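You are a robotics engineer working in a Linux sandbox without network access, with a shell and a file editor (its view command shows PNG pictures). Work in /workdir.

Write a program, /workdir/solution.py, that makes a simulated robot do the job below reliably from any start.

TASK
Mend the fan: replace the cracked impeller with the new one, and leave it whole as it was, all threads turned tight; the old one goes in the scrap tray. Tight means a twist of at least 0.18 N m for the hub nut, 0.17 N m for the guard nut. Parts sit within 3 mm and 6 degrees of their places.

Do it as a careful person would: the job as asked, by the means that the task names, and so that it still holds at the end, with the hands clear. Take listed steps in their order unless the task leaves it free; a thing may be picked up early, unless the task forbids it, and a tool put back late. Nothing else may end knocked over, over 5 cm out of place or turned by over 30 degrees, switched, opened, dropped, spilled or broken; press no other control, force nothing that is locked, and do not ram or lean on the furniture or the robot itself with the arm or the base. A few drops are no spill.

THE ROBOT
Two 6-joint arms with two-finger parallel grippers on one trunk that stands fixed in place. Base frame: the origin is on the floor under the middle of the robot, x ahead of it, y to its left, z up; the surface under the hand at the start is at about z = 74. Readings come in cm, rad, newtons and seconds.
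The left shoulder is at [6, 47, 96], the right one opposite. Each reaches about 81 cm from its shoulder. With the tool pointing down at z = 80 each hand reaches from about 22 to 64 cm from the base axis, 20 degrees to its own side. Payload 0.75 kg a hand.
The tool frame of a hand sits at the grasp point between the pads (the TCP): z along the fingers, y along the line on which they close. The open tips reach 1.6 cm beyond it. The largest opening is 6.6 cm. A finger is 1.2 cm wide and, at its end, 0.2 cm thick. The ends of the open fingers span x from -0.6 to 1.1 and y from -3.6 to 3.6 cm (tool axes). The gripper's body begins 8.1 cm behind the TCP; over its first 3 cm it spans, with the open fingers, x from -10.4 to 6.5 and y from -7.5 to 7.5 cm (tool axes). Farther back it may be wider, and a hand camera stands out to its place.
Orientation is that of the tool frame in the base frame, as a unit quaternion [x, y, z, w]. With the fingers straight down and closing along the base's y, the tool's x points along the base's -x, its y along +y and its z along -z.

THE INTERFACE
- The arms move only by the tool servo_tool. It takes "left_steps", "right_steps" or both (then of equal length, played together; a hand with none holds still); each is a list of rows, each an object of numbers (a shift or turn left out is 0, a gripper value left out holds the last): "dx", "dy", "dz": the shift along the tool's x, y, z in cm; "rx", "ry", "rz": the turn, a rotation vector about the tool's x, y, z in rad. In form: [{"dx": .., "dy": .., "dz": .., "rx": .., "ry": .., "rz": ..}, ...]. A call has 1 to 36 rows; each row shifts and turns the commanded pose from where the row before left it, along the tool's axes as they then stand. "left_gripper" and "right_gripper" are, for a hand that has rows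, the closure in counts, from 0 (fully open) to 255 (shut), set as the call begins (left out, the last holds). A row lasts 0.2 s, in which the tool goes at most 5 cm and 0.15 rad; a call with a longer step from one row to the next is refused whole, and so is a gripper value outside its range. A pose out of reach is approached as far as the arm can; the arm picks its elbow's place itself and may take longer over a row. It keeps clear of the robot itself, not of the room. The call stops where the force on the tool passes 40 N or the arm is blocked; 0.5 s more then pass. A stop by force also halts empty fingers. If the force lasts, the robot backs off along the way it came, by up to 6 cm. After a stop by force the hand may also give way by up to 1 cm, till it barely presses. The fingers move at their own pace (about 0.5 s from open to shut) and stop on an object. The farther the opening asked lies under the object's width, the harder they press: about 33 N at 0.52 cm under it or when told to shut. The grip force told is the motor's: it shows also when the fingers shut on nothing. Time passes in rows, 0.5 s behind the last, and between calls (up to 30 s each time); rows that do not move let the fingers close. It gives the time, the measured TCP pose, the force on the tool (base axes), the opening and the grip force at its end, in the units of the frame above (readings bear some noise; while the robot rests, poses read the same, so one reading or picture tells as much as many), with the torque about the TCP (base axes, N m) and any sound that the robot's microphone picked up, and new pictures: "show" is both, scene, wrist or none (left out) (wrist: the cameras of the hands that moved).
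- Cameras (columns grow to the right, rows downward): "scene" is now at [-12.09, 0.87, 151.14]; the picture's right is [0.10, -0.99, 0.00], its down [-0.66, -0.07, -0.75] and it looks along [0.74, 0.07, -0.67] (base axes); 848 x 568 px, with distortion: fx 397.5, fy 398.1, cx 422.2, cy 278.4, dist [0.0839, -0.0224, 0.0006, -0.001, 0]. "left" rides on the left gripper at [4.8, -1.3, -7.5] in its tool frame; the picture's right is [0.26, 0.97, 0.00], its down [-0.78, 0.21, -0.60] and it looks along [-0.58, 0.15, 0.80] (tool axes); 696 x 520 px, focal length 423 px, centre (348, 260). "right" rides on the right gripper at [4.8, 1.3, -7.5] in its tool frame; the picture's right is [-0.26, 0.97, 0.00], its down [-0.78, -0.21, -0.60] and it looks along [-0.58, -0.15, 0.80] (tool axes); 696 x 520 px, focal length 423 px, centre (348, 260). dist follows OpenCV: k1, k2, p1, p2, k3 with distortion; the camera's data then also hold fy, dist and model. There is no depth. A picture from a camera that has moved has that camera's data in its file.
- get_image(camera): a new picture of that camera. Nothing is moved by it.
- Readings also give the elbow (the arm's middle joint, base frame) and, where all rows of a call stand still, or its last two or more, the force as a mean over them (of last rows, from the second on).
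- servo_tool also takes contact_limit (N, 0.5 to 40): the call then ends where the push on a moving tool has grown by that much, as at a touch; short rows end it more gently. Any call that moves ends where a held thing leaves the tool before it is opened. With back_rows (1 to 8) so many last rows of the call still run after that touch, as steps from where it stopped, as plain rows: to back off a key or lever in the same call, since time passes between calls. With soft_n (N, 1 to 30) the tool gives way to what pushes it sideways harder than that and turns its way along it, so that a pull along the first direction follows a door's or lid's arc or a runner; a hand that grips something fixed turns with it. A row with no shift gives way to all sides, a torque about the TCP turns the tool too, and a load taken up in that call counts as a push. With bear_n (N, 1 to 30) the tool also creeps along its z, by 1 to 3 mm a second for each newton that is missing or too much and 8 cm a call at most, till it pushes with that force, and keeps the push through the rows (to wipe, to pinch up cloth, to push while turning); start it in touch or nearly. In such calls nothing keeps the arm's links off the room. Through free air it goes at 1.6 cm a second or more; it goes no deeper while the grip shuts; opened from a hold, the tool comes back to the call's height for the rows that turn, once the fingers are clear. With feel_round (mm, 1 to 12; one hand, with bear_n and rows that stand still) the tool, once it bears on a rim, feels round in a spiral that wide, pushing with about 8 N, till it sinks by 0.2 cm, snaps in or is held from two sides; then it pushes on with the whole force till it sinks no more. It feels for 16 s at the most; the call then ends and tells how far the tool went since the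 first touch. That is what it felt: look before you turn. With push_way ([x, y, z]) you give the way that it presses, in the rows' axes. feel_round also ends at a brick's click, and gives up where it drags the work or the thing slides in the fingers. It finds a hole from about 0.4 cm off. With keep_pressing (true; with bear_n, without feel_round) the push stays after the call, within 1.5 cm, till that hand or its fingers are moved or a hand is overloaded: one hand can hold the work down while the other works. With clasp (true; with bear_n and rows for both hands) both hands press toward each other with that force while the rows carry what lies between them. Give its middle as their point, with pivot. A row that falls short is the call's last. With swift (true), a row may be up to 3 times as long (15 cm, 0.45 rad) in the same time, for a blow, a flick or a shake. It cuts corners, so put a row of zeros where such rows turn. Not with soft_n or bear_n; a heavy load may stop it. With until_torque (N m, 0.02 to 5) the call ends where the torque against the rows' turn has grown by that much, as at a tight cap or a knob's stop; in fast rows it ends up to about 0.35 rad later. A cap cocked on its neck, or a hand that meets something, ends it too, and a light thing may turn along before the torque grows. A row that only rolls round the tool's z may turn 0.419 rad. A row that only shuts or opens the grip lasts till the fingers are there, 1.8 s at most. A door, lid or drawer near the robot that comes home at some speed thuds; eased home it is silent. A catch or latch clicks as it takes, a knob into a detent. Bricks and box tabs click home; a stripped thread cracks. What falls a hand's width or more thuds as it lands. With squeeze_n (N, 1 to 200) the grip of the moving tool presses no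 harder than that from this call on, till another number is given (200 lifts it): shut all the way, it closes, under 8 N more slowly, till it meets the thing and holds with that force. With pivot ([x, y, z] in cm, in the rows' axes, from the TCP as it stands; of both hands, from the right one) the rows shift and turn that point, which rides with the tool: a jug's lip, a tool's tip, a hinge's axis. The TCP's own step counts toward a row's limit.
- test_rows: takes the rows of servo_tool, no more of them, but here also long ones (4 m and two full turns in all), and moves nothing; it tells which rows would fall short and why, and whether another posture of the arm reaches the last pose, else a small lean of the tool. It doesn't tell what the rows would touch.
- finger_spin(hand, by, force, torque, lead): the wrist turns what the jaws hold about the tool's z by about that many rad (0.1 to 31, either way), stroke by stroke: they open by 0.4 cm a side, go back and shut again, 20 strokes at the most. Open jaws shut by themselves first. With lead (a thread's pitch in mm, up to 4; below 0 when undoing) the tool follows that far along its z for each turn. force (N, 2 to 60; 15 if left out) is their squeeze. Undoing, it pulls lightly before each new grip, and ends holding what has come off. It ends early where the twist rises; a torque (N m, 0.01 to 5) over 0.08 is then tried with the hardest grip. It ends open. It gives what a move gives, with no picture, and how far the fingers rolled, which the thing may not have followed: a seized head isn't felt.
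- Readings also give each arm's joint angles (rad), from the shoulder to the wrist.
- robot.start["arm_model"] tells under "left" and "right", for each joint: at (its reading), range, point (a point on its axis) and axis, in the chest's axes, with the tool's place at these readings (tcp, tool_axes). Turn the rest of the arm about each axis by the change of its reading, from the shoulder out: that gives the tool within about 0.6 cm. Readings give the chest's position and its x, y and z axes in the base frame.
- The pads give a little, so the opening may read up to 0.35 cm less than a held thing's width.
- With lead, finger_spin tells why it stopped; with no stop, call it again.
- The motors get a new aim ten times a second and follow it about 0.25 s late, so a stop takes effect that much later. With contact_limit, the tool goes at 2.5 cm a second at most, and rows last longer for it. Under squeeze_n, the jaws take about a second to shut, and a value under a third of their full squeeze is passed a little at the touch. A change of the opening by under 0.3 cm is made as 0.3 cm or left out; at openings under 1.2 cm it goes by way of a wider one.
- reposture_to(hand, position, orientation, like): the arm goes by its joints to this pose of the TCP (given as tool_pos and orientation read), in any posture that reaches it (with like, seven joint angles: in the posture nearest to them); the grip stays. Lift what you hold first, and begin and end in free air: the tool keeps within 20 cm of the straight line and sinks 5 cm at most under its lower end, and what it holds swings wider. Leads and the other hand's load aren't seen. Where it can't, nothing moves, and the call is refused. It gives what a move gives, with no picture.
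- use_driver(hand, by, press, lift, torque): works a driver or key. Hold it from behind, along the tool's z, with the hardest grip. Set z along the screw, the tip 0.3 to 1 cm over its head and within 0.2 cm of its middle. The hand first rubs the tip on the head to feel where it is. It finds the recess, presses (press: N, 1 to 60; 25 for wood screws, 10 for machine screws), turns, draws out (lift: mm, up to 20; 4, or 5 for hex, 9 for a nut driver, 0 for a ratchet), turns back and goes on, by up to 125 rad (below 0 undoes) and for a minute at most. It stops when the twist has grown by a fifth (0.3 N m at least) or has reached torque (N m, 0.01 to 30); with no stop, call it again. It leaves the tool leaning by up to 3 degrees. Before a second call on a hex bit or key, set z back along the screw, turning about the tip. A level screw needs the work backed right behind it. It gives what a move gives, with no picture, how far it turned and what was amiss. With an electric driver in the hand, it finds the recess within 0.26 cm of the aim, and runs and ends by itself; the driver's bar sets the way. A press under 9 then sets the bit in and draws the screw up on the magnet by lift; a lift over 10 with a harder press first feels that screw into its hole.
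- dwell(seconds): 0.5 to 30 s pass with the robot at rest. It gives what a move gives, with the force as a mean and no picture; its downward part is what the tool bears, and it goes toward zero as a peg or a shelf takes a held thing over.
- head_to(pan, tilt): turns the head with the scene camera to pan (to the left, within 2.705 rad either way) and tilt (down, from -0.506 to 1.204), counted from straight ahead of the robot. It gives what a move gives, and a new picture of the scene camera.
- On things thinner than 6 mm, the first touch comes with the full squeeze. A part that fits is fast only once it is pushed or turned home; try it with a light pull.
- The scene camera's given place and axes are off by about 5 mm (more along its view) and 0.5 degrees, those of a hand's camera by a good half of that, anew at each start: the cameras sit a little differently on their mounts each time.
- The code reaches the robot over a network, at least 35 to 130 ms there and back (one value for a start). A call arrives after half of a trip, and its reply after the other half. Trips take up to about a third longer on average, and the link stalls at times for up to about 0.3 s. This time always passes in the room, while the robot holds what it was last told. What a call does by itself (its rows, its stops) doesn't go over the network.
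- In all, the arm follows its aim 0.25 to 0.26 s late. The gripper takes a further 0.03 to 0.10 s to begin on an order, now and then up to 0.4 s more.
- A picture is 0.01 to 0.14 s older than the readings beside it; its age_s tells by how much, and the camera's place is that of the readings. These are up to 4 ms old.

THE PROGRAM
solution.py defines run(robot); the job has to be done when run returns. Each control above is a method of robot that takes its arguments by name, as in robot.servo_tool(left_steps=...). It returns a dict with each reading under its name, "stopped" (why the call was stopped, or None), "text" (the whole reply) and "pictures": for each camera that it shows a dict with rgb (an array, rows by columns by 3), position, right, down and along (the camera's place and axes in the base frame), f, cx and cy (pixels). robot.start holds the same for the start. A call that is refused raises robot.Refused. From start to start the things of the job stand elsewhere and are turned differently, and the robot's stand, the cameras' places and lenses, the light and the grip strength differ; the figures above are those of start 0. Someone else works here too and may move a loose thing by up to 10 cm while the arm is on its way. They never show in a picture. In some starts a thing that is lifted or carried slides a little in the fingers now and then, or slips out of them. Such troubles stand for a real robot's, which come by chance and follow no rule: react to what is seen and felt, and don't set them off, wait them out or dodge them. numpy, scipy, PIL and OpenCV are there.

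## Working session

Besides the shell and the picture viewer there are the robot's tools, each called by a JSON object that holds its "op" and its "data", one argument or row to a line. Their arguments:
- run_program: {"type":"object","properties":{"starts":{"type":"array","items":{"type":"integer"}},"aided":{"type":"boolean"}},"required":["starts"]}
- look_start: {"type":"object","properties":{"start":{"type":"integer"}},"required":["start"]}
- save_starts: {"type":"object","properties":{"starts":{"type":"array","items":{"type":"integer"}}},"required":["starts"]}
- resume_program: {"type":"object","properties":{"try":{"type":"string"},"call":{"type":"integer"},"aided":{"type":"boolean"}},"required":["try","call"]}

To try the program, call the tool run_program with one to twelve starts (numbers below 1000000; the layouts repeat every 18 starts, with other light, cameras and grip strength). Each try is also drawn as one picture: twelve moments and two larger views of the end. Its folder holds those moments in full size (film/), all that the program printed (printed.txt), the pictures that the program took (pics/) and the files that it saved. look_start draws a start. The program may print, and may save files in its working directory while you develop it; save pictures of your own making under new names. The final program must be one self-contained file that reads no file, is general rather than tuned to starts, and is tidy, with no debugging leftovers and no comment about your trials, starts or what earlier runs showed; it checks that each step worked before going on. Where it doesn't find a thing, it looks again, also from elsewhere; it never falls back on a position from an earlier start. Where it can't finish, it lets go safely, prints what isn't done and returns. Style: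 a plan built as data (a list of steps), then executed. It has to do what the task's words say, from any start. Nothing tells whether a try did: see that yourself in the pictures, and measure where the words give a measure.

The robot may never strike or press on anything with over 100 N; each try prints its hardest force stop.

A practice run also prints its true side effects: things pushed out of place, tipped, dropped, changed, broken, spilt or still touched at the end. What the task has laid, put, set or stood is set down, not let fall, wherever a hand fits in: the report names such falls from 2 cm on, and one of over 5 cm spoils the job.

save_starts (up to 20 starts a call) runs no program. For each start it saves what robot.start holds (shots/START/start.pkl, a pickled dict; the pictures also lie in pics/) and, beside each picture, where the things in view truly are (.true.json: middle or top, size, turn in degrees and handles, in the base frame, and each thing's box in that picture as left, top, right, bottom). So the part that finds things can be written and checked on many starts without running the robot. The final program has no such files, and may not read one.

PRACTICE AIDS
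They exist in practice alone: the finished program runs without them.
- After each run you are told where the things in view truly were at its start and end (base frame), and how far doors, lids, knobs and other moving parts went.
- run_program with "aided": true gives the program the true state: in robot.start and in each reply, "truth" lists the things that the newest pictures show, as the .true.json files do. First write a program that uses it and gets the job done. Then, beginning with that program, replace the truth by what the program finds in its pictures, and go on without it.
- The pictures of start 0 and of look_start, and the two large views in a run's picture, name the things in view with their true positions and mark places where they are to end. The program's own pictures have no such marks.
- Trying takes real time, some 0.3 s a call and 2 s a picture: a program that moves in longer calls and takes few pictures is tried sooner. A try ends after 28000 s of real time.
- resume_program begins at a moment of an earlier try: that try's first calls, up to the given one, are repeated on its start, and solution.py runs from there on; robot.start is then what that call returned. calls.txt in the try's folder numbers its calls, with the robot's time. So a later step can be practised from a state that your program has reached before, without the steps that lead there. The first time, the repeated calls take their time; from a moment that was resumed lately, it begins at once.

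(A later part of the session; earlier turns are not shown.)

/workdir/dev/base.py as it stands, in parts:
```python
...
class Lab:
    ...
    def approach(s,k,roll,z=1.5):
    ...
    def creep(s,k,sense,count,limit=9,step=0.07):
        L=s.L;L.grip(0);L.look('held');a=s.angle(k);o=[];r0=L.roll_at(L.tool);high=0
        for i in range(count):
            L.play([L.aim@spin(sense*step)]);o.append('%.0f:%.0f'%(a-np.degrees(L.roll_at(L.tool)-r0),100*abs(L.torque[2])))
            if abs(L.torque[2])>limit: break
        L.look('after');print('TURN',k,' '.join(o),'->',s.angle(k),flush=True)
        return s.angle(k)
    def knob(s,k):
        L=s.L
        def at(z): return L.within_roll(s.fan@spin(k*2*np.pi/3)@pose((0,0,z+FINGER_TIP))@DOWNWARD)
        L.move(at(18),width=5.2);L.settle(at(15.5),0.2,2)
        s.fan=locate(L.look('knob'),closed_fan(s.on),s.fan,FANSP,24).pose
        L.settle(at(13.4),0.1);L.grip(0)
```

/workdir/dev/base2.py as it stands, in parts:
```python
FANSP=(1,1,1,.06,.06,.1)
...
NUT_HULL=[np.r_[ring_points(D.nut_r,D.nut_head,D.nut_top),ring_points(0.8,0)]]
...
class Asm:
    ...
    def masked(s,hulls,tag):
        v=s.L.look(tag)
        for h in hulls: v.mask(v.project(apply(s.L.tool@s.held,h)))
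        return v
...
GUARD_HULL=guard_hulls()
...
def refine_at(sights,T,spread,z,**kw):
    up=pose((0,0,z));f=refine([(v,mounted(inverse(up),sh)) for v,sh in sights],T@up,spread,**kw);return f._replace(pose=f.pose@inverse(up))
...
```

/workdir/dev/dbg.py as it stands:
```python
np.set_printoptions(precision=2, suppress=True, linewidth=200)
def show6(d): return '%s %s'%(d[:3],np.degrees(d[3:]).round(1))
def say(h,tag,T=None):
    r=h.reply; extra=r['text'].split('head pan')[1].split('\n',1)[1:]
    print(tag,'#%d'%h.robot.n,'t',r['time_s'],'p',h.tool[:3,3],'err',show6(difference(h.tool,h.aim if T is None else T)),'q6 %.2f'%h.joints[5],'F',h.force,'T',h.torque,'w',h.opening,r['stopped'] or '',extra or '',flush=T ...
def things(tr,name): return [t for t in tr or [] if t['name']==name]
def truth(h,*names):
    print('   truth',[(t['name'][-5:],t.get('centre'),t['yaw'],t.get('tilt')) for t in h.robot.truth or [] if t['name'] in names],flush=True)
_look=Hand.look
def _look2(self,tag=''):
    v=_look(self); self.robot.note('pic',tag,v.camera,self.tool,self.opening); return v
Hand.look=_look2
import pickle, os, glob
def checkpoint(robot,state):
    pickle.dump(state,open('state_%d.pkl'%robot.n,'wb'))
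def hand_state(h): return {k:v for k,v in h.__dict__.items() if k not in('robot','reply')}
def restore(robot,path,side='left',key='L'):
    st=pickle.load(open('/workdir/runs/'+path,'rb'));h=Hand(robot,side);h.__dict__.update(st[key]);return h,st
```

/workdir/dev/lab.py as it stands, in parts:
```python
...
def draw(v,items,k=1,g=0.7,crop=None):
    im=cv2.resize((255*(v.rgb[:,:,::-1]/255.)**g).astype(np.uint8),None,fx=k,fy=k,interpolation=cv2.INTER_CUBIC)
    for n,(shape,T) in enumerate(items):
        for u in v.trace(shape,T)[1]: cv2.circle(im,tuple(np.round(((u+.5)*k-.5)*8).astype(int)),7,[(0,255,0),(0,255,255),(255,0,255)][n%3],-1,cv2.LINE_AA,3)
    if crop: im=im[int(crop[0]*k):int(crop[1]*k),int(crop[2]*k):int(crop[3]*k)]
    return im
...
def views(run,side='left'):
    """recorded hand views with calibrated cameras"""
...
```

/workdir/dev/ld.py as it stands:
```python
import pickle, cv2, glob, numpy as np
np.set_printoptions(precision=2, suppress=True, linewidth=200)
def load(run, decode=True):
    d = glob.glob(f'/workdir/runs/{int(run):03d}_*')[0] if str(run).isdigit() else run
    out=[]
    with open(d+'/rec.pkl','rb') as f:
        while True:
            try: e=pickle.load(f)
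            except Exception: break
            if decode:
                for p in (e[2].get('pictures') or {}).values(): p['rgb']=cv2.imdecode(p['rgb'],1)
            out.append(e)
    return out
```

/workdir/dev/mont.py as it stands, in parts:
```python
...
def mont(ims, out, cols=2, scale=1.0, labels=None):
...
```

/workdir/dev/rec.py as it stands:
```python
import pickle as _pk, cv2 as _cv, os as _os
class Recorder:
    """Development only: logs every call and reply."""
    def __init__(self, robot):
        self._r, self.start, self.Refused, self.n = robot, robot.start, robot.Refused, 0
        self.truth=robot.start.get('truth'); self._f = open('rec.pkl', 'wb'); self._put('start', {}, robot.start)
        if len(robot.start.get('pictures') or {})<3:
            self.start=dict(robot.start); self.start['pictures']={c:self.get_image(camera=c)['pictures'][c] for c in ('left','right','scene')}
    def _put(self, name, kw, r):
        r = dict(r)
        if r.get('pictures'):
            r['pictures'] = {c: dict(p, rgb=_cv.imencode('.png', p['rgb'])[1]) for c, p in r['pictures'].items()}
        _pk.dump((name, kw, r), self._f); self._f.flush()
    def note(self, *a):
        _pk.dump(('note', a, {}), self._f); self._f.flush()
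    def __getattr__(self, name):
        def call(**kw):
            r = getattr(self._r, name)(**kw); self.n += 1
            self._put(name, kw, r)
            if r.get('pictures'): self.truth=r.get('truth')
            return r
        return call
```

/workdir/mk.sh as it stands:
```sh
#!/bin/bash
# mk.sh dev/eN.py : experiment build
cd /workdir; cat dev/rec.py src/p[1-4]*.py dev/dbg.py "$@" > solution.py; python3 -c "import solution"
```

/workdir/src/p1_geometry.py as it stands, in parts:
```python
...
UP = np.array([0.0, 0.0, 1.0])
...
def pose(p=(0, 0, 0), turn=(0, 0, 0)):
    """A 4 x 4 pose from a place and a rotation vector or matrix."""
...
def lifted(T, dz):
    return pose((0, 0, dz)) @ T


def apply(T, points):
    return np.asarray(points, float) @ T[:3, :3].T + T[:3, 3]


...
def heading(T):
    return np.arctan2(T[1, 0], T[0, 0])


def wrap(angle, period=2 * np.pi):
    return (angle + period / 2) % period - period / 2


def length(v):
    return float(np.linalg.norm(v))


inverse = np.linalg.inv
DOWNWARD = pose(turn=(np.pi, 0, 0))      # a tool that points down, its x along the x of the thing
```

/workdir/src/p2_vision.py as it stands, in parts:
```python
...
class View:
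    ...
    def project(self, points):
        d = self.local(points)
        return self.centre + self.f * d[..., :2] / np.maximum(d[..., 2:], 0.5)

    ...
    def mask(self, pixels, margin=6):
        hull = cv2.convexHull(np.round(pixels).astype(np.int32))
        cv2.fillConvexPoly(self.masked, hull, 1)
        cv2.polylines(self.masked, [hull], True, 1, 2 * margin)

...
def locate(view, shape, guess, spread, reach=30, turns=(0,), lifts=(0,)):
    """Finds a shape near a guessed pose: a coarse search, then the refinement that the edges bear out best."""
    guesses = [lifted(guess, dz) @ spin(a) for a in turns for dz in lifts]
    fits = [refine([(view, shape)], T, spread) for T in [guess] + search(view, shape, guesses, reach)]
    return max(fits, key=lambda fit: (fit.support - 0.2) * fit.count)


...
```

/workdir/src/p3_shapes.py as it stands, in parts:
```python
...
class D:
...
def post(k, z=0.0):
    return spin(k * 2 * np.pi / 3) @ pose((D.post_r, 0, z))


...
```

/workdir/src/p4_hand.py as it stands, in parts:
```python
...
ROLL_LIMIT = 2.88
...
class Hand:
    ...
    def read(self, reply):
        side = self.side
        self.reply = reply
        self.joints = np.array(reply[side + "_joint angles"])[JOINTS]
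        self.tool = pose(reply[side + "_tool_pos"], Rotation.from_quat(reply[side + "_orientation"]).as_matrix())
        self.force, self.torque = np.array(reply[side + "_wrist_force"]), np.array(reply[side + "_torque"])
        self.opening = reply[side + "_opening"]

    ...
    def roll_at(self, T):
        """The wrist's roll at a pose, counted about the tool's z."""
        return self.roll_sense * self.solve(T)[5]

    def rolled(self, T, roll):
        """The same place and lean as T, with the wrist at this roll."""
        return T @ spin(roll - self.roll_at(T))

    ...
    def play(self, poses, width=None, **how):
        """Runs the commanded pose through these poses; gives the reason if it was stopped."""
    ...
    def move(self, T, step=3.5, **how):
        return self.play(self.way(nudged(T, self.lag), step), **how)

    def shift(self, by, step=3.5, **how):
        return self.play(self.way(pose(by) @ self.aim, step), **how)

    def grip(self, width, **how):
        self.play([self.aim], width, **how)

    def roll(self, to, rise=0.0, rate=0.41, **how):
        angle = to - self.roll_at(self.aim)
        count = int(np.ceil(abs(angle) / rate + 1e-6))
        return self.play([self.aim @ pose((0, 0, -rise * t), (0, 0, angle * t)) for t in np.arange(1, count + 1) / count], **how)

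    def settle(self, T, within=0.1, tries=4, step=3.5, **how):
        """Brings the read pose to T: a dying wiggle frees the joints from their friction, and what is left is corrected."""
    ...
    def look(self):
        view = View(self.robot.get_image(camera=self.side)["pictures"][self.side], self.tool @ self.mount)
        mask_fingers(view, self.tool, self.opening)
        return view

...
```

View /workdir/v/a.png

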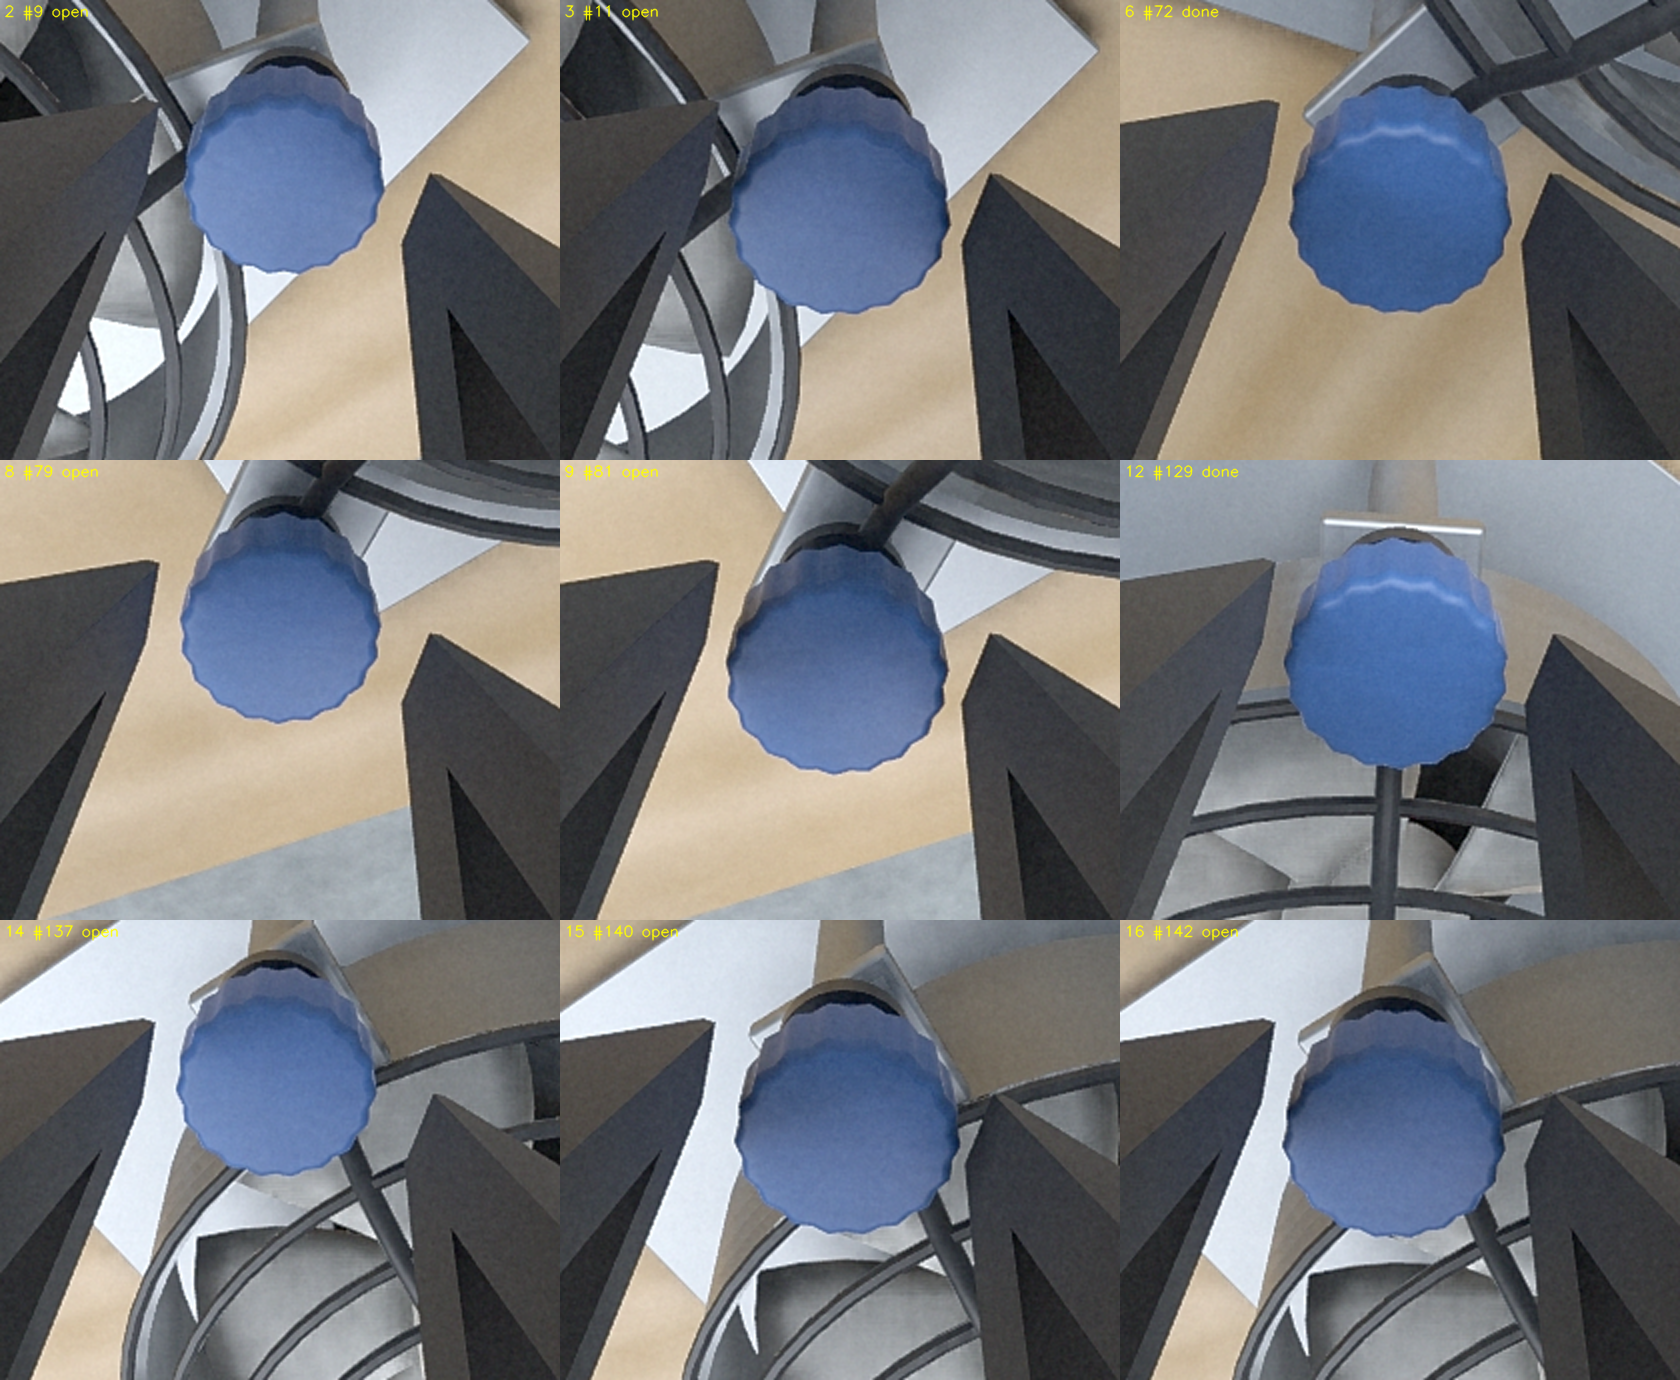

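```bash
cd /workdir && cat dev/e21.py | head -30; grep -n "" runs/036_start10/printed.txt | tail -22 | cut -c1-420; cat > dev/e36.py <<'E'
class Tight(Lab):
    def __init__(s,robot,state):
        s.robot=robot=Recorder(robot)
        s.L,st=restore(robot,state);s.fan=st['fan'];s.on=[0,1,2];s.rise=st.get('rise',[0.1,0.1,0.1])
    def angle(s,k):
        return wrap(Lab.angle(s,k)-120*k,360)
    def to(s,k,target,fast=0,limit=0.36):
        L=s.L;nut=s.approach(k,-ROLL_LIMIT);L.grip(0);L.look('held');a=s.angle(k);need=np.radians((a-target)%360)
        if fast: L.roll(-ROLL_LIMIT+fast)
        need-=fast;n=int(np.ceil(need/0.06))
        s.creep(k,1,n,limit,need/n)
        L.grip(3.2);L.look('done');print(k,'wanted',target,'got',s.angle(k));L.shift((0,0,3))
def run(robot):
    s=Tight(robot,'043_start10/state_58.pkl');L=s.L
    s.to(2,29)
    s.to(0,-101,0.5)
    checkpoint(s.robot,dict(L=hand_state(L),fan=s.fan,rise=s.rise))
    s.to(1,128,1.0)
    s.to(0,-120)
    s.to(2,4)
E
./mk.sh dev/base.py dev/e36.py
```

```text
def run(robot):
    s=Lab(robot);L=s.L;k=1
    r0=s.radial_roll(k)
    def sweep(tag,nut,a0,a1,step=2.5,shift=(0,0,0),tilt=0,limit=0.7):
        """nut at a0; turn to a1 under a load"""
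        P=s.fan@post(k,12.3);base=L.aim;mid=pose(L.tool[:3,3]+[0,0,-1.4])
        def T(a,t=1): return pose(t*P[:3,:3]@np.array(shift,float))@mid@pose(turn=t*tilt*P[:3,1])@spin(np.radians(a-a0))@inverse(mid)@base
        if np.any(shift) or tilt: L.play([T(a0,t) for t in (.25,.5,.75,1)])
        F,M=P[:3,:3].T@L.force,P[:3,:3].T@L.torque;o=[];q0=L.roll_at(L.tool)
        n=int(round(abs(a1-a0)/step))
        for a in np.linspace(a0,a1,n+1)[1:]:
            L.play([T(a)]);o.append('%.0f:%.0f'%(a0-np.degrees(L.roll_at(L.tool)-q0),100*abs(L.torque[2])))
        if np.any(shift) or tilt: L.play([T(a1,t) for t in (.5,0)])
        L.look('sweep');print(tag,'F',F.round(0),'M',M,' '.join(o),'->',s.angle(k),flush=True)
        return s.angle(k)
    def regrip(z=1.5):
        nonlocal nut
        L.grip(3.2);L.shift((0,0,1.2));L.roll(r0);nut=s.centre(nut,2.7,r0,0.2,True);nut=s.centre(nut,z,r0,0.12);L.grip(0)
        return s.angle(k)
    nut=s.approach(k,r0);L.grip(0)
    a=sweep('first',nut,0,45,5)
    loads=[('none',{}),('out tilt',dict(tilt=0.15)),('in tilt',dict(tilt=-0.15)),('pull',dict(shift=(0,0,2.6))),('push',dict(shift=(0,0,-4))),('outward',dict(shift=(2.5,0,0))),('deep',dict(shift=(0,0,-6))),('none',{})]
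    for tag,how in loads:
        a=regrip(0.5 if tag=='deep' else 1.5)
        if a<32:
            a=sweep('  again',nut,a,45,5)
            if a<32: break
        a=sweep(tag+' down',nut,a,15,**how)
        a=sweep(tag+' up',nut,a,47,**how)
    L.grip(3.2);L.shift((0,0,3))
5:  tap [0. 0.] [-0.07  0.07] -0.22 3.9 
6:hole [-0.07  0.07] [ 0.1   0.01 11.02]
7:0 stroke [ 0.06  0.07 10.93] [0.3 1.8 2.5] 0.05
8:  pull [ 0.07  0.07 10.93] [ 1.7 -0.5  1.1]
9:  pull [ 0.08  0.08 10.94] [ 4.1 -1.6 -3.5]
10:  pull [ 0.17  0.25 10.96] [ 2.8 -1.7 -8.7]
11:  nut [ 0.06 -0.01 11.  ] [([39.5, 32.2, 86.2], -141.0, 0)]
12:1 stroke [ 0.04  0.11 10.91] [-0.8  0.5  0. ] 0.10
13:  nut [ 0.07 -0.01 10.88] [([39.5, 32.2, 86.1], -110.0, 0)]
14:2 stroke [-0.03  0.01 10.77] [0.3 1.1 3.2] 0.03
15:  nut [ 0.07 -0.01 10.79] [([39.5, 32.2, 86.0], -79.0, 0)]
16:3 stroke [ 0.08  0.1  10.62] [-1.9  1.2  3.9] 0.07
17:  nut [ 0.07 -0.01 10.7 ] [([39.5, 32.2, 85.9], -48.0, 0)]
18:22:2 46:6 70:2 93:6 117:7 140:7 164:6 187:3 210:6 234:3 258:4 281:4 305:3 328:9
19:4 stroke [-0.02  0.07 10.5 ] [ 0.7  0.3 -0.4] 0.09
20:  nut [ 0.05 -0.02 10.64] [([39.5, 32.2, 85.8], -16.0, 0)]
21:23:6 46:7 70:8 93:5 117:7 140:7 163:10 186:5 211:7 234:4 257:4 281:-1 304:7 328:4
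22:5 stroke [ 0.03  0.06 10.43] [-1.1  1.6 -0.4] 0.04
23:  nut [ 0.03 -0.01 10.57] [([39.4, 32.2, 85.7], 17.0, 0)]
24:22:4 45:4 69:7 92:3 116:4 140:0 163:11 186:28
25:6 stroke [-0.25 -0.03 10.42] [ 2.2 -2.3 -1.4] 0.28
26:  nut [ 0.07 -0.01 10.48] [([39.4, 32.2, 85.7], -168.0, 0)]
```

{"op": "resume_program", "data": {
  "try": "043_start10",
  "call": 1355,
  "aided": true
}}

```text
start 10: the program ran to its end; ended at 2145 s after 215 calls; force stops 0; side effects: none; picture: runs/045_start10/film.png
truly, at the start (base frame, cm): fan frame middle [44.7, 23.4, 79.7], turned -74.0 degrees; new impeller middle [67.6, 50.6, 76.0], turned -39.0 degrees; fan guard middle [45.7, 23.7, 86.3], turned -74.0 degrees; hub nut middle [44.7, 23.4, 85.0], turned -74.0 degrees; guard nut middle [54.2, 26.1, 85.7], turned -74.0 degrees; guard nut middle [37.6, 30.3, 85.7], turned -74.0 degrees; guard nut middle [42.3, 13.8, 85.7], turned -74.0 degrees; cracked impeller middle [44.7, 23.4, 81.8], turned -74.0 degrees; fan scrap top [43.4, -19.7, 74.4], turned -112.0 degrees; scrap tray middle [43.4, -19.7, 75.7], turned -112.0 degrees
truly, at the end (base frame, cm): fan frame middle [46.0, 25.1, 79.7], turned -79.0 degrees; new impeller middle [45.9, 25.1, 81.8], turned -73.0 degrees; fan guard middle [47.1, 25.3, 86.3], turned -79.0 degrees; hub nut middle [46.0, 25.1, 85.0], turned -110.0 degrees; guard nut middle [55.7, 26.9, 85.7], turned -117.0 degrees; guard nut middle [39.5, 32.6, 85.7], turned 171.0 degrees; guard nut middle [42.7, 15.7, 85.7], turned 166.0 degrees; cracked impeller middle [31.4, 3.0, 76.0], turned -93.0 degrees; fan scrap top [43.4, -19.7, 74.4], turned -112.0 degrees; scrap tray middle [43.4, -19.7, 75.7], turned -112.0 degrees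; leaflet middle [82.4, 5.2, 87.3], turned -82.0 degrees
TURN 2 -164:7 -167:6 -171:9 -174:2 -177:6 -181:7 -184:6 -188:5 -191:4 -194:6 -198:5 -201:5 -205:6 -208:6 -212:7 -215:7 -218:6 -222:3 -225:8 -229:5 -232:10 -236:5 -239:2 -242:4 -246:4 -249:5 -252:9 -256:7 -259:4 -263:3 -266:0 -270:4 -273:6 -276:9 -280:2 -283:6 -286:5 -290:7 -293:4 -296:4 -300:4 -304:3 -307:6 -310:5 -314:2 -317:6 -320:16 -323:32 -327:9 -331:6 -> 29.0
2 wanted 29 got 29.0
TURN 0 45:27 41:10 38:9 34:1 31:9 28:2 24:7 21:2 17:4 14:9 11:5 8:11 5:26 2:55 -> 3.0
0 wanted -101 got 3.0
TURN 1 -95:8 -99:5 -102:7 -106:6 -109:9 -112:4 -116:3 -119:7 -123:8 -126:8 -129:5 -133:5 -136:3 -140:6 -143:10 -147:5 -150:6 -153:7 -157:8 -160:11 -164:6 -167:4 -170:9 -173:9 -178:2 -181:5 -184:2 -188:4 -190:7 -194:9 -197:6 -202:5 -204:6 -208:10 -211:10 -214:14 -218:12 -221:22 -225:24 -228:28 -232:34 -> 130.0
1 wanted 128 got 130.0
TURN 0 3:22 -1:30 -4:9 -8:7 -11:5 -15:7 -18:9 -21:5 -25:8 -28:6 -31:7 -35:11 -38:20 -41:45 -> -40.0
0 wanted -120 got -40.0
TURN 2 26:6 23:7 20:6 17:14 14:12 11:16 8:20 5:27 -> 5.0
2 wanted 4 got 5.0
```

```bash
cd /workdir
cat > dev/tight.py <<'E'
class Tight(Lab):
    def __init__(s,robot,state):
        s.robot=robot=Recorder(robot)
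        s.L,st=restore(robot,state);s.fan=st['fan'];s.on=[0,1,2];s.rise=st.get('rise',[0.1,0.1,0.1])
    def save(s): checkpoint(s.robot,dict(L=hand_state(s.L),fan=s.fan,rise=s.rise))
    def angle(s,k):
        return wrap(Lab.angle(s,k)-120*k,360)
    def to(s,k,target,fast=0,limit=0.36,step=0.06):
        L=s.L;nut=s.approach(k,-ROLL_LIMIT);L.grip(0);L.look('held');a=s.angle(k);need=np.radians((a-target)%360)
        if fast: L.roll(-ROLL_LIMIT+fast)
        need-=fast;n=int(np.ceil(need/step))
        s.creep(k,1,n,limit,need/n)
        L.grip(3.2);L.look('done');print(k,'wanted',target,'got',s.angle(k));L.shift((0,0,3))
    def shoves(s,dirs,tag,by=1.5):
        L=s.L;s.knob(1);base=L.aim;L.look('m %s start'%tag)
        for a in dirs:
            d=s.fan[:3,:3]@np.array([np.cos(np.radians(a)),np.sin(np.radians(a)),0])
            L.play([pose(d*by*t)@base for t in (.3,.6,1,1)]);L.look('m %s %d'%(tag,a));print(tag,a,s.fan[:3,:3].T@L.force,s.fan[:3,:3].T@(L.tool-base)[:3,3])
            if a!=dirs[-1]: L.play([pose(d*by*t)@base for t in (.5,0)])
        L.play([pose(d*by*t)@base for t in (.8,.6,.5)],5.2);L.grip(5.2);L.look('m %s open'%tag);L.shift((0,0,4))
E
cat > dev/e37.py <<'E'
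def run(robot):
    s=Tight(robot,'043_start10/state_58.pkl');L=s.L
    s.shoves([0,180,120,300,240,60,0,180],'free')
    s.to(0,-114,1.0)
    s.save()
    s.shoves([0,180,120,300,240,60,90,270,60],'one')
    s.save()
    s.to(2,8,1.0)
    s.shoves([240,60,120,300],'two')
    s.save()
    s.to(1,128,1.0)
    s.shoves([120,300],'three')
E
./mk.sh dev/base.py dev/tight.py dev/e37.py
```

```text
(no output)
```

{"op": "resume_program", "data": {
  "try": "043_start10",
  "call": 1355,
  "aided": true
}}

```text
start 10: the program ran to its end; ended at 2172 s after 219 calls; force stops 0; side effects: none; picture: runs/046_start10/film.png
truly, at the start (base frame, cm): fan frame middle [44.7, 23.4, 79.7], turned -74.0 degrees; new impeller middle [67.6, 50.6, 76.0], turned -39.0 degrees; fan guard middle [45.7, 23.7, 86.3], turned -74.0 degrees; hub nut middle [44.7, 23.4, 85.0], turned -74.0 degrees; guard nut middle [54.2, 26.1, 85.7], turned -74.0 degrees; guard nut middle [37.6, 30.3, 85.7], turned -74.0 degrees; guard nut middle [42.3, 13.8, 85.7], turned -74.0 degrees; cracked impeller middle [44.7, 23.4, 81.8], turned -74.0 degrees; fan scrap top [43.4, -19.7, 74.4], turned -112.0 degrees; scrap tray middle [43.4, -19.7, 75.7], turned -112.0 degrees
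truly, at the end (base frame, cm): fan frame middle [46.8, 24.5, 79.7], turned -75.0 degrees; new impeller middle [46.7, 24.5, 81.8], turned -68.0 degrees; fan guard middle [47.7, 24.8, 86.3], turned -75.0 degrees; hub nut middle [46.8, 24.5, 85.0], turned -106.0 degrees; guard nut middle [56.3, 27.1, 85.7], turned 172.0 degrees; guard nut middle [39.8, 31.5, 85.7], turned -91.0 degrees; guard nut middle [44.2, 15.0, 85.7], turned -48.0 degrees; cracked impeller middle [31.4, 3.0, 76.0], turned -93.0 degrees; fan scrap top [43.4, -19.7, 74.4], turned -112.0 degrees; scrap tray middle [43.4, -19.7, 75.7], turned -112.0 degrees; leaflet middle [82.4, 5.2, 87.3], turned -82.0 degrees
free 0 [-15.75   8.82   1.89] [-0.17  0.24 -1.64]
free 180 [12.29 -6.46  0.16] [-0.61  0.47 -1.62]
free 120 [ 10.74 -10.76   0.45] [-0.64  0.52 -1.6 ]
free 300 [-11.    11.67   2.24] [-0.05  0.08 -1.61]
free 240 [1.45 3.71 0.22] [-0.22  0.07 -1.59]
free 60 [ 0.98 -5.52  1.02] [-0.22  0.24 -1.61]
free 0 [-13.08   7.26   2.53] [-0.05  0.19 -1.59]
free 180 [11.84 -6.09 -0.35] [-0.57  0.43 -1.61]
TURN 0 18:4 14:9 11:7 7:4 4:5 1:8 -3:6 -6:7 -10:5 -13:7 -17:5 -20:6 -24:5 -27:5 -30:5 -34:5 -37:6 -40:6 -44:10 -47:9 -51:4 -54:7 -58:4 -61:6 -65:4 -68:5 -71:5 -75:4 -78:5 -82:5 -85:9 -89:6 -92:9 -95:9 -99:9 -102:12 -106:17 -109:18 -113:21 -> -113.0
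0 wanted -114 got -113.0
one 0 [-14.47   7.98   5.89] [-0.12  0.26 -1.32]
one 180 [12.88 -6.53 -0.23] [-0.35  0.46 -1.31]
one 120 [ 11.65 -11.16   0.87] [-0.53  0.63 -1.32]
one 300 [-15.9   14.21   7.86] [-0.13  0.27 -1.31]
one 240 [ 0.97  5.42 -0.01] [-0.21  0.27 -1.3 ]
one 60 [-0.8  -4.98  2.9 ] [-0.21  0.3  -1.32]
one 90 [  8.01 -11.06   0.25] [-0.29  0.37 -1.35]
one 270 [-8.71 11.29  4.44] [-0.15  0.24 -1.32]
one 60 [-1.   -5.45  3.01] [-0.23  0.3  -1.35]
TURN 2 141:34 137:45 -> 144.0
2 wanted 8 got 144.0
two 240 [0.77 5.68 0.78] [-0.35  0.33 -1.3 ]
two 60 [-1.72 -4.29  2.29] [-0.34  0.32 -1.33]
two 120 [ 11.13 -11.29   0.57] [-0.58  0.6  -1.31]
two 300 [-10.55  10.39   5.86] [ 0.09 -0.04 -1.3 ]
TURN 1 -95:15 -98:7 -102:5 -105:6 -109:8 -112:6 -115:4 -119:4 -123:7 -126:6 -129:6 -133:11 -136:21 -139:44 -> -138.0
1 wanted 128 got -138.0
three 120 [  9.47 -10.43   0.22] [-0.82  0.78 -1.63]
three 300 [-10.95  10.29   0.88] [ 0.01 -0.04 -1.61]
```

```bash
cd /workdir && cat > dev/g1.py <<'E'
from lab import *
exec(open('/workdir/dev/base2.py').read())
import sys
run=sys.argv[1]
V=[v for v in views(run) if v.tag.startswith('m ')]
st=pickle.load(open('/workdir/runs/043_start10/state_58.pkl','rb'));fan=st['fan']
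ims=[]
for v in V:
    if 'start' in v.tag: G=locate(v,guard,fan,FANSP,40,(-.08,0,.08),(-1,0,1)).pose
    g=refine_at([(v,guard)],locate(v,guard,G,FANSP,18).pose,(.5,.5,.5,.05,.05,.05),12);G=g.pose
    m=v.masked.copy()
    for h in GUARD_HULL: v.mask(v.project(apply(G,h)),5)
    for k in range(3): v.mask(v.project(apply(G@post(k,10.6),NUT_HULL[0])))
    f=refine_at([(v,frame)],G,(.3,.3,.002,.0002,.0002,.02),10,reaches=(6,5,4,3,2,2,2))
    d=inverse(f.pose)@G
    print('%-16s'%v.tag,'%.2f %.2f %d'%(g.support,f.support,f.count),(d@pose((0,0,10)))[:2,3].round(3),'%.2f'%np.degrees(heading(d)),'rad',np.array([(inverse(post(k))@d@post(k,10))[0,3] for k in range(3)]),'tan',np.array([(inverse(post(k))@d@post(k,10))[1,3] for k in range(3)]))
    ims.append(draw(v,[(frame,f.pose)]))
mont(ims[:4],'/workdir/v/a.png',2,1,[v.tag for v in V])
E
cd dev && python3 g1.py 046
```

```text
m free start     0.63 0.64 36 [-0.07  0.13] 0.02 rad [-0.07  0.15 -0.07] tan [ 0.13  0.   -0.12]
m free 0         0.67 0.67 34 [-0.04  0.12] 0.02 rad [-0.05  0.13 -0.08] tan [ 0.13 -0.02 -0.1 ]
m free 180       0.63 0.43 35 [-0.05  0.03] -0.00 rad [-0.05  0.05 -0.01] tan [ 0.03  0.02 -0.06]
m free 120       0.64 0.47 32 [-0.03  0.04] 0.00 rad [-0.03  0.05 -0.02] tan [ 0.04  0.01 -0.05]
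m free 300       0.67 0.69 36 [-0.07  0.11] 0.01 rad [-0.07  0.13 -0.06] tan [ 0.11  0.01 -0.11]
m free 240       0.64 0.79 33 [-0.11  0.06] 0.01 rad [-0.11  0.11  0.  ] tan [ 0.06  0.07 -0.12]
m free 60        0.64 0.62 37 [-0.1   0.16] 0.03 rad [-0.1   0.19 -0.09] tan [ 0.17  0.01 -0.16]
m free 0         0.67 0.65 34 [-0.07  0.16] 0.01 rad [-0.07  0.17 -0.11] tan [ 0.16 -0.02 -0.14]
m free 180       0.65 0.63 35 [ 0.02 -0.  ] 0.00 rad [ 0.02 -0.01 -0.01] tan [-0.   -0.02  0.02]
m free open      0.66 0.85 33 [-0.25  0.17] 0.06 rad [-0.25  0.27 -0.02] tan [ 0.18  0.14 -0.29]
m one start      0.68 0.56 30 [-0.07 -0.1 ] -0.01 rad [-0.07 -0.05  0.12] tan [-0.1   0.11 -0.02]
m one 0          0.66 0.34 23 [-0.09  0.28] 0.00 rad [-0.09  0.28 -0.19] tan [ 0.28 -0.06 -0.22]
m one 180        0.62 0.63 35 [-0.04 -0.09] 0.02 rad [-0.04 -0.06  0.1 ] tan [-0.09  0.08  0.01]
m one 120        0.63 0.54 32 [-0.03 -0.06] 0.01 rad [-0.03 -0.03  0.07] tan [-0.06  0.06  0.  ]
m one 300        0.67 0.56 28 [-0.23  0.14] 0.01 rad [-0.23  0.24 -0.01] tan [ 0.14  0.13 -0.27]
m one 240        0.66 0.65 30 [-0.06 -0.09] 0.01 rad [-0.06 -0.04  0.1 ] tan [-0.08  0.1  -0.01]
m one 60         0.65 0.69 26 [-0.08 -0.14] -0.00 rad [-0.08 -0.08  0.16] tan [-0.14  0.14 -0.  ]
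m one 90         0.65 0.80 33 [-0.05 -0.1 ] -0.01 rad [-0.05 -0.06  0.11] tan [-0.1   0.09  0.  ]
m one 270        0.66 0.30 30 [-0.1   0.11] 0.02 rad [-0.1   0.14 -0.05] tan [ 0.11  0.03 -0.14]
m one 60         0.66 0.67 27 [-0.07 -0.13] -0.01 rad [-0.07 -0.08  0.15] tan [-0.13  0.12  0.  ]
m one open       0.67 0.82 34 [-0.1  -0.11] -0.01 rad [-0.1  -0.04  0.14] tan [-0.11  0.14 -0.04]
m two start      0.64 0.75 27 [-0.08 -0.08] -0.01 rad [-0.08 -0.03  0.11] tan [-0.09  0.11 -0.03]
m two 240        0.66 0.57 28 [-0.07 -0.1 ] 0.02 rad [-0.06 -0.05  0.11] tan [-0.09  0.11 -0.01]
m two 60         0.65 0.65 28 [-0.07 -0.1 ] -0.01 rad [-0.07 -0.05  0.12] tan [-0.1   0.11 -0.01]
m two 120        0.66 0.34 29 [-0.07  0.08] 0.00 rad [-0.07  0.1  -0.03] tan [ 0.08  0.02 -0.09]
m two 300        0.65 0.52 33 [-0.01 -0.16] 0.01 rad [-0.01 -0.13  0.14] tan [-0.16  0.09  0.07]
m two open       0.66 0.56 37 [-0.06 -0.07] -0.00 rad [-0.06 -0.03  0.09] tan [-0.06  0.09 -0.02]
m three start    0.32 0.39 32 [0.03 0.16] -0.01 rad [ 0.03  0.12 -0.15] tan [ 0.16 -0.11 -0.05]
m three 120      0.30 0.41 22 [-0.15  0.18] 0.01 rad [-0.16  0.24 -0.08] tan [ 0.19  0.04 -0.22]
m three 300      0.66 0.50 26 [-0.03 -0.1 ] 0.00 rad [-0.03 -0.07  0.11] tan [-0.1   0.08  0.02]
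m three open     0.66 0.56 34 [-0.03 -0.08] 0.01 rad [-0.03 -0.05  0.09] tan [-0.08  0.07  0.01]
```

View /workdir/v/a.png

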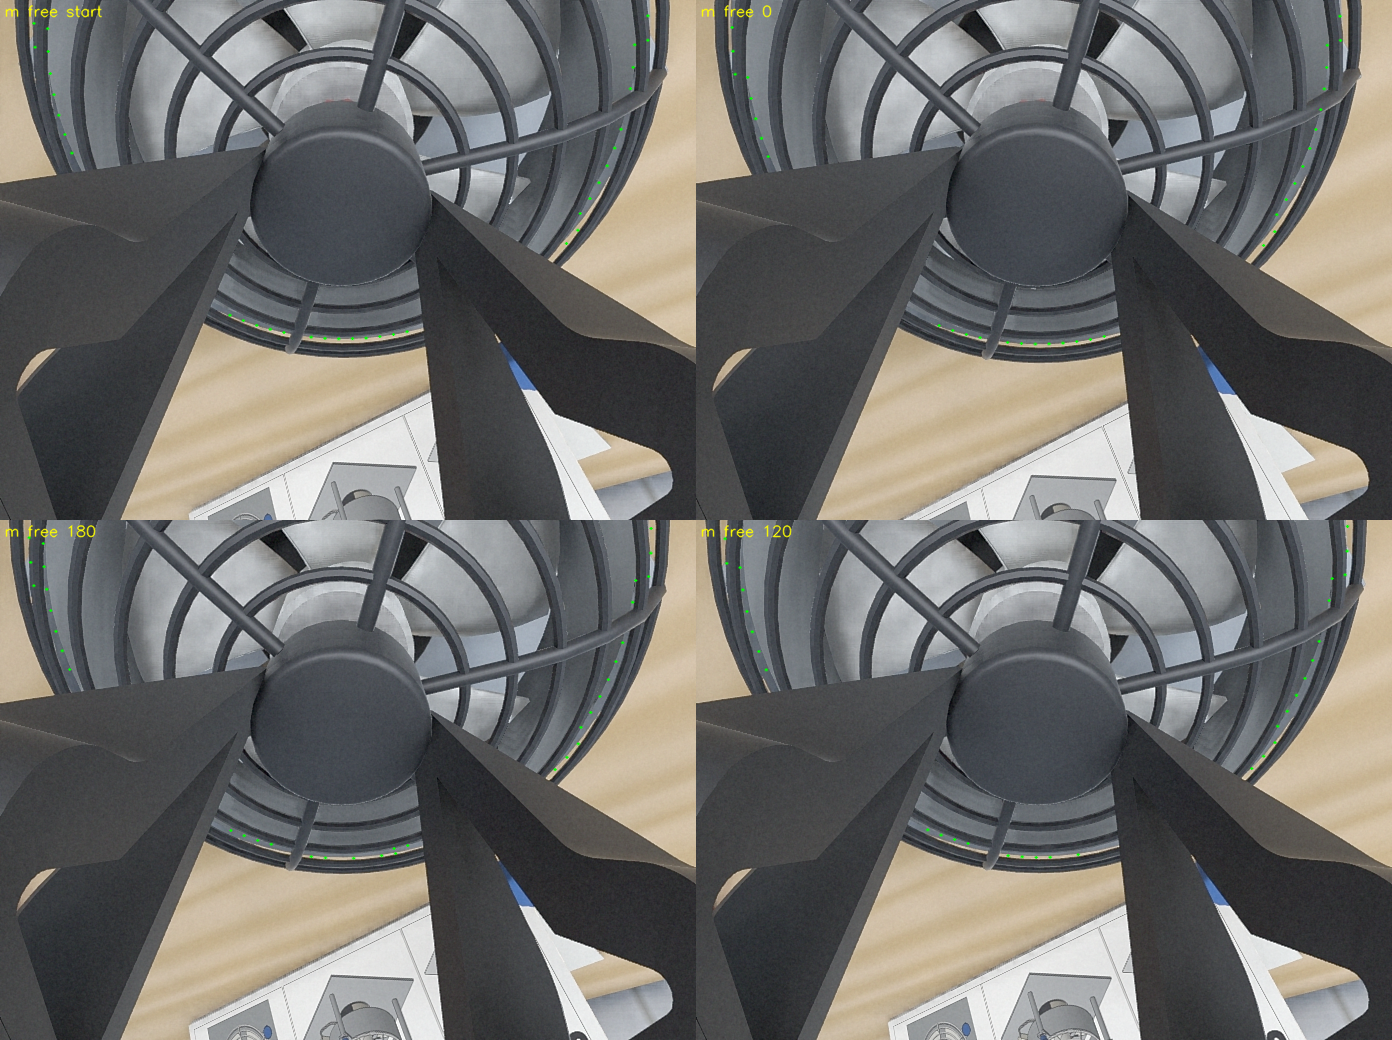

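```bash
cd /workdir && cat > dev/g2.py <<'E'
from lab import *
exec(open('/workdir/dev/base2.py').read())
import sys
run=sys.argv[1]
V=[v for v in views(run) if v.tag.startswith('m ')]
st=pickle.load(open('/workdir/runs/043_start10/state_58.pkl','rb'));fan=st['fan']
# unwrap each picture about the guard's axis at the rim's height
A=np.radians(np.arange(0,360,0.5));Rr=np.arange(7.0,9.4,0.02)
out=[];tags=[]
for v in V:
    if 'start' in v.tag: G=locate(v,guard,fan,FANSP,40,(-.08,0,.08),(-1,0,1)).pose
    g=refine_at([(v,guard)],locate(v,guard,G,FANSP,18).pose,(.5,.5,.5,.05,.05,.05),12);G=g.pose
    P=np.stack([Rr[:,None]*np.cos(A),Rr[:,None]*np.sin(A),np.full((len(Rr),len(A)),D.rim_top)],-1)
    uv=v.project(apply(G,P.reshape(-1,3))).reshape(len(Rr),len(A),2).astype(np.float32)
    out.append(cv2.remap((255*(v.rgb[:,:,::-1]/255.)**.7).astype(np.uint8),uv,None,cv2.INTER_CUBIC));tags.append(v.tag)
pickle.dump((out,tags),open('/tmp/unw.pkl','wb'))
mont(out[:20],'/workdir/v/a.png',2,1,tags)
E
cd dev && python3 g2.py 046
```

```text
(no output)
```

View /workdir/v/a.png

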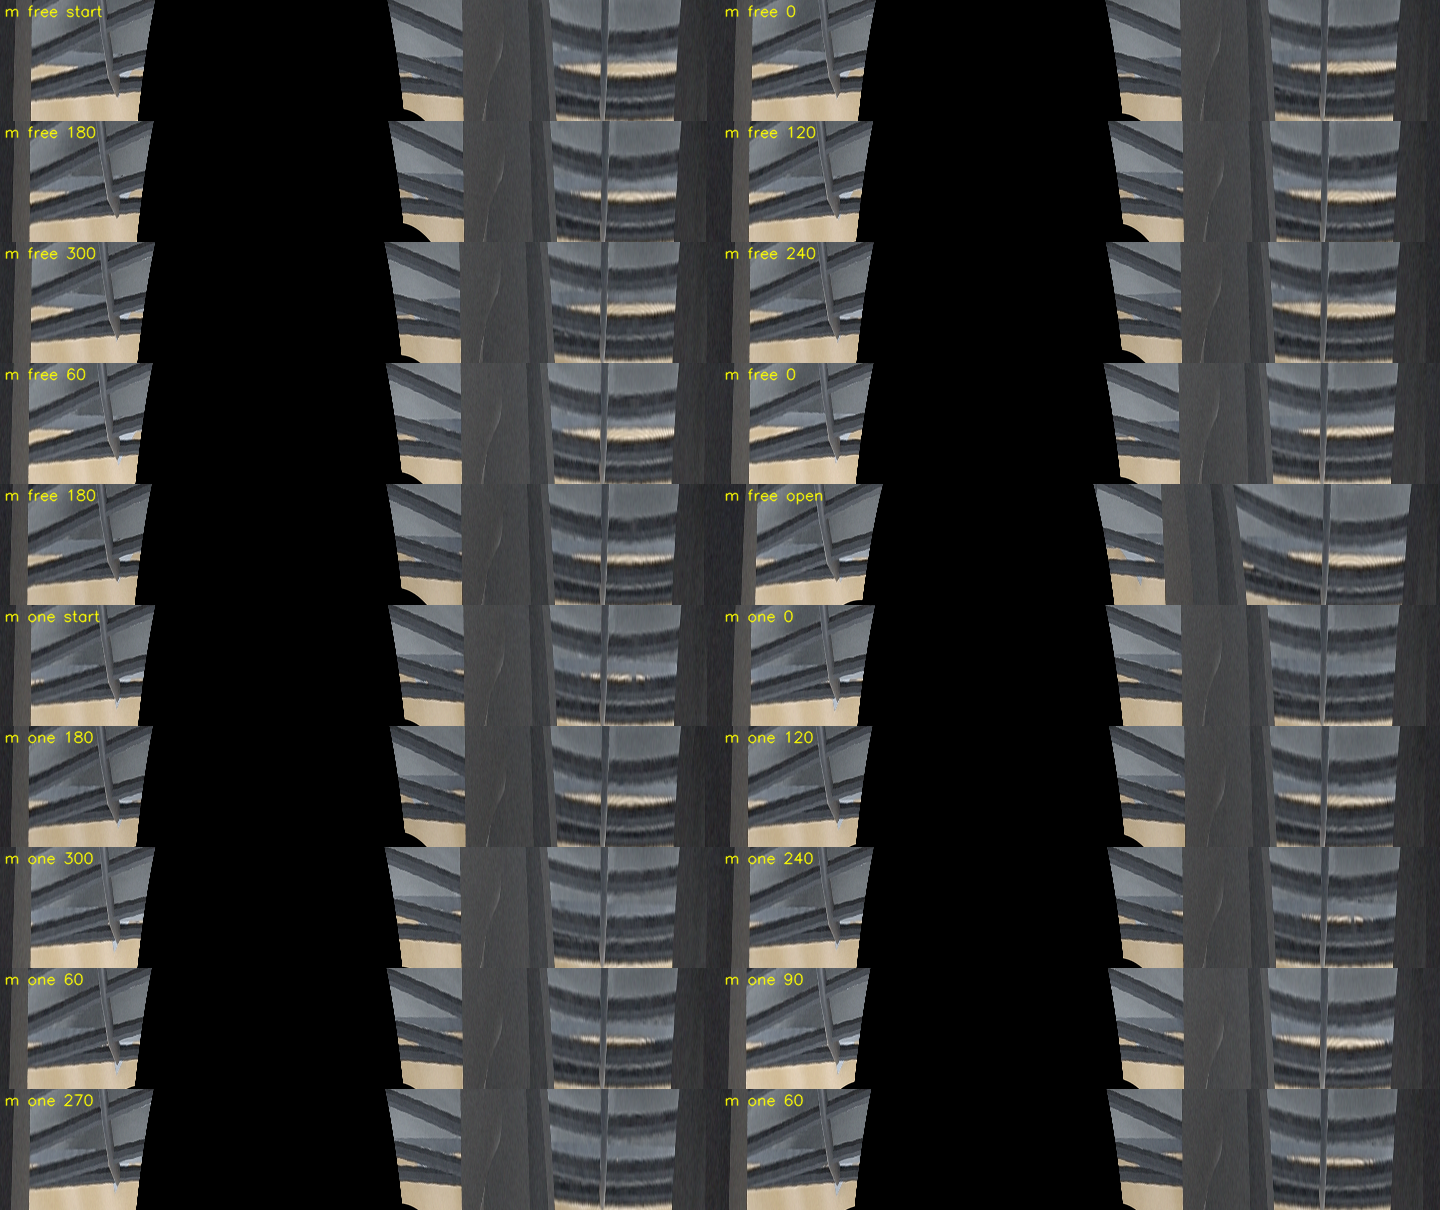

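```bash
cd /workdir && cat >> dev/tight.py <<'E'
    def side(s,k,tag,dip=0.2,dist=14.5):
        L=s.L;P=s.fan@post(k,10.7);best=None
        for sg in (1,-1):
            t=sg*P[:3,1]*np.cos(.12)-P[:3,0]*np.sin(.12);along=t*np.cos(dip)-UP*np.sin(dip);right=np.cross(along,UP);right/=length(right)
            cam=pose(P[:3,3]-along*dist,np.stack([right,np.cross(along,right),along],1))@pose(turn=(0.0,0,0))
            T=cam@inverse(L.mount)
            try: r=L.roll_at(T)
            except Trouble: continue
            sc=(T[:2,2]@(T[:2,3]-L.shoulder)/length(T[:2,3]-L.shoulder))-0.3*abs(r)
            if best is None or sc>best[0]: best=sc,T
        T=best[1];L.shift((0,0,97-L.aim[2,3]));L.move(lifted(T,97-T[2,3]),width=4.0);L.settle(lifted(T,2),0.3,2);L.settle(lifted(T,0.6),0.15,2);L.look('side %s %d'%(tag,k));L.shift((0,0,97-L.aim[2,3]))
    def sides(s,tag):
        for k in range(3): s.side(k,tag)
        s.L.move(s.L.rolled(s.fan@pose((0,0,23))@DOWNWARD,0))
E
cat > dev/e38.py <<'E'
def run(robot):
    s=Tight(robot,'043_start10/state_58.pkl');L=s.L
    s.sides('free')
    s.to(2,8,1.0)
    s.sides('two')
    s.to(0,-114,0.5)
    s.sides('zero')
E
./mk.sh dev/base.py dev/tight.py dev/e38.py
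```

```text
(no output)
```

{"op": "resume_program", "data": {
  "try": "043_start10",
  "call": 1355,
  "aided": true
}}

```text
start 10: the program crashed; ended at 1962 s after 21 calls; force stops 1, the hardest at 40 N; side effects: none; picture: runs/047_start10/film.png
truly, at the start (base frame, cm): fan frame middle [44.7, 23.4, 79.7], turned -74.0 degrees; new impeller middle [67.6, 50.6, 76.0], turned -39.0 degrees; fan guard middle [45.7, 23.7, 86.3], turned -74.0 degrees; hub nut middle [44.7, 23.4, 85.0], turned -74.0 degrees; guard nut middle [54.2, 26.1, 85.7], turned -74.0 degrees; guard nut middle [37.6, 30.3, 85.7], turned -74.0 degrees; guard nut middle [42.3, 13.8, 85.7], turned -74.0 degrees; cracked impeller middle [44.7, 23.4, 81.8], turned -74.0 degrees; fan scrap top [43.4, -19.7, 74.4], turned -112.0 degrees; scrap tray middle [43.4, -19.7, 75.7], turned -112.0 degrees
truly, at the end (base frame, cm): fan frame middle [46.0, 25.1, 79.7], turned -79.0 degrees; new impeller middle [46.0, 25.1, 81.8], turned -73.0 degrees; fan guard middle [47.2, 25.2, 86.3], turned -79.0 degrees; hub nut middle [46.0, 25.1, 85.0], turned -110.0 degrees; guard nut middle [55.8, 26.9, 85.7], turned -2.0 degrees; guard nut middle [39.6, 32.6, 85.7], turned 5.0 degrees; guard nut middle [42.8, 15.7, 85.7], turned 0.0 degrees; cracked impeller middle [31.4, 3.0, 76.0], turned -93.0 degrees; fan scrap top [43.4, -19.7, 74.4], turned -112.0 degrees; scrap tray middle [43.4, -19.7, 75.7], turned -112.0 degrees; leaflet middle [82.4, 5.2, 87.3], turned -82.0 degrees
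Traceback (most recent call last):
  File "solution.py", line 690, in run
    s.sides('free')
    ~~~~~~~^^^^^^^^
  File "solution.py", line 686, in sides
    for k in range(3): s.side(k,tag)
                       ~~~~~~^^^^^^^
  File "solution.py", line 684, in side
    T=best[1];L.shift((0,0,97-L.aim[2,3]));L.move(lifted(T,97-T[2,3]),width=4.0);L.settle(lifted(T,2),0.3,2);L.settle(lifted(T,0.6),0.15,2);L.look('side %s %d'%(tag,k));L.shift((0,0,97-L.aim[2,3]))
                                                                                 ~~~~~~~~^^^^^^^^^^^^^^^^^^^
  File "solution.py", line 542, in settle
    if self.play(self.way(goal, step) + wiggle + [goal], **how):
                 ~~~~~~~~^^^^^^^^^^^^
  File "solution.py", line 515, in way
    first, last = self.roll_at(self.aim), self.roll_at(T)
                                          ~~~~~~~~~~~~^^^
  File "solution.py", line 485, in roll_at
    return self.roll_sense * self.solve(T)[5]
                             ~~~~~~~~~~^^^
  File "solution.py", line 481, in solve
    raise Trouble("a place is out of the %s arm's reach" % self.side)
<run_path>.Trouble: a place is out of the left arm's reach
```

```bash
cd /workdir && python3 dev/sh.py runs/047_start10 -t side -c 140,380,200,500 -s 2 -n 3 0:9
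```

```text
(no output)
```

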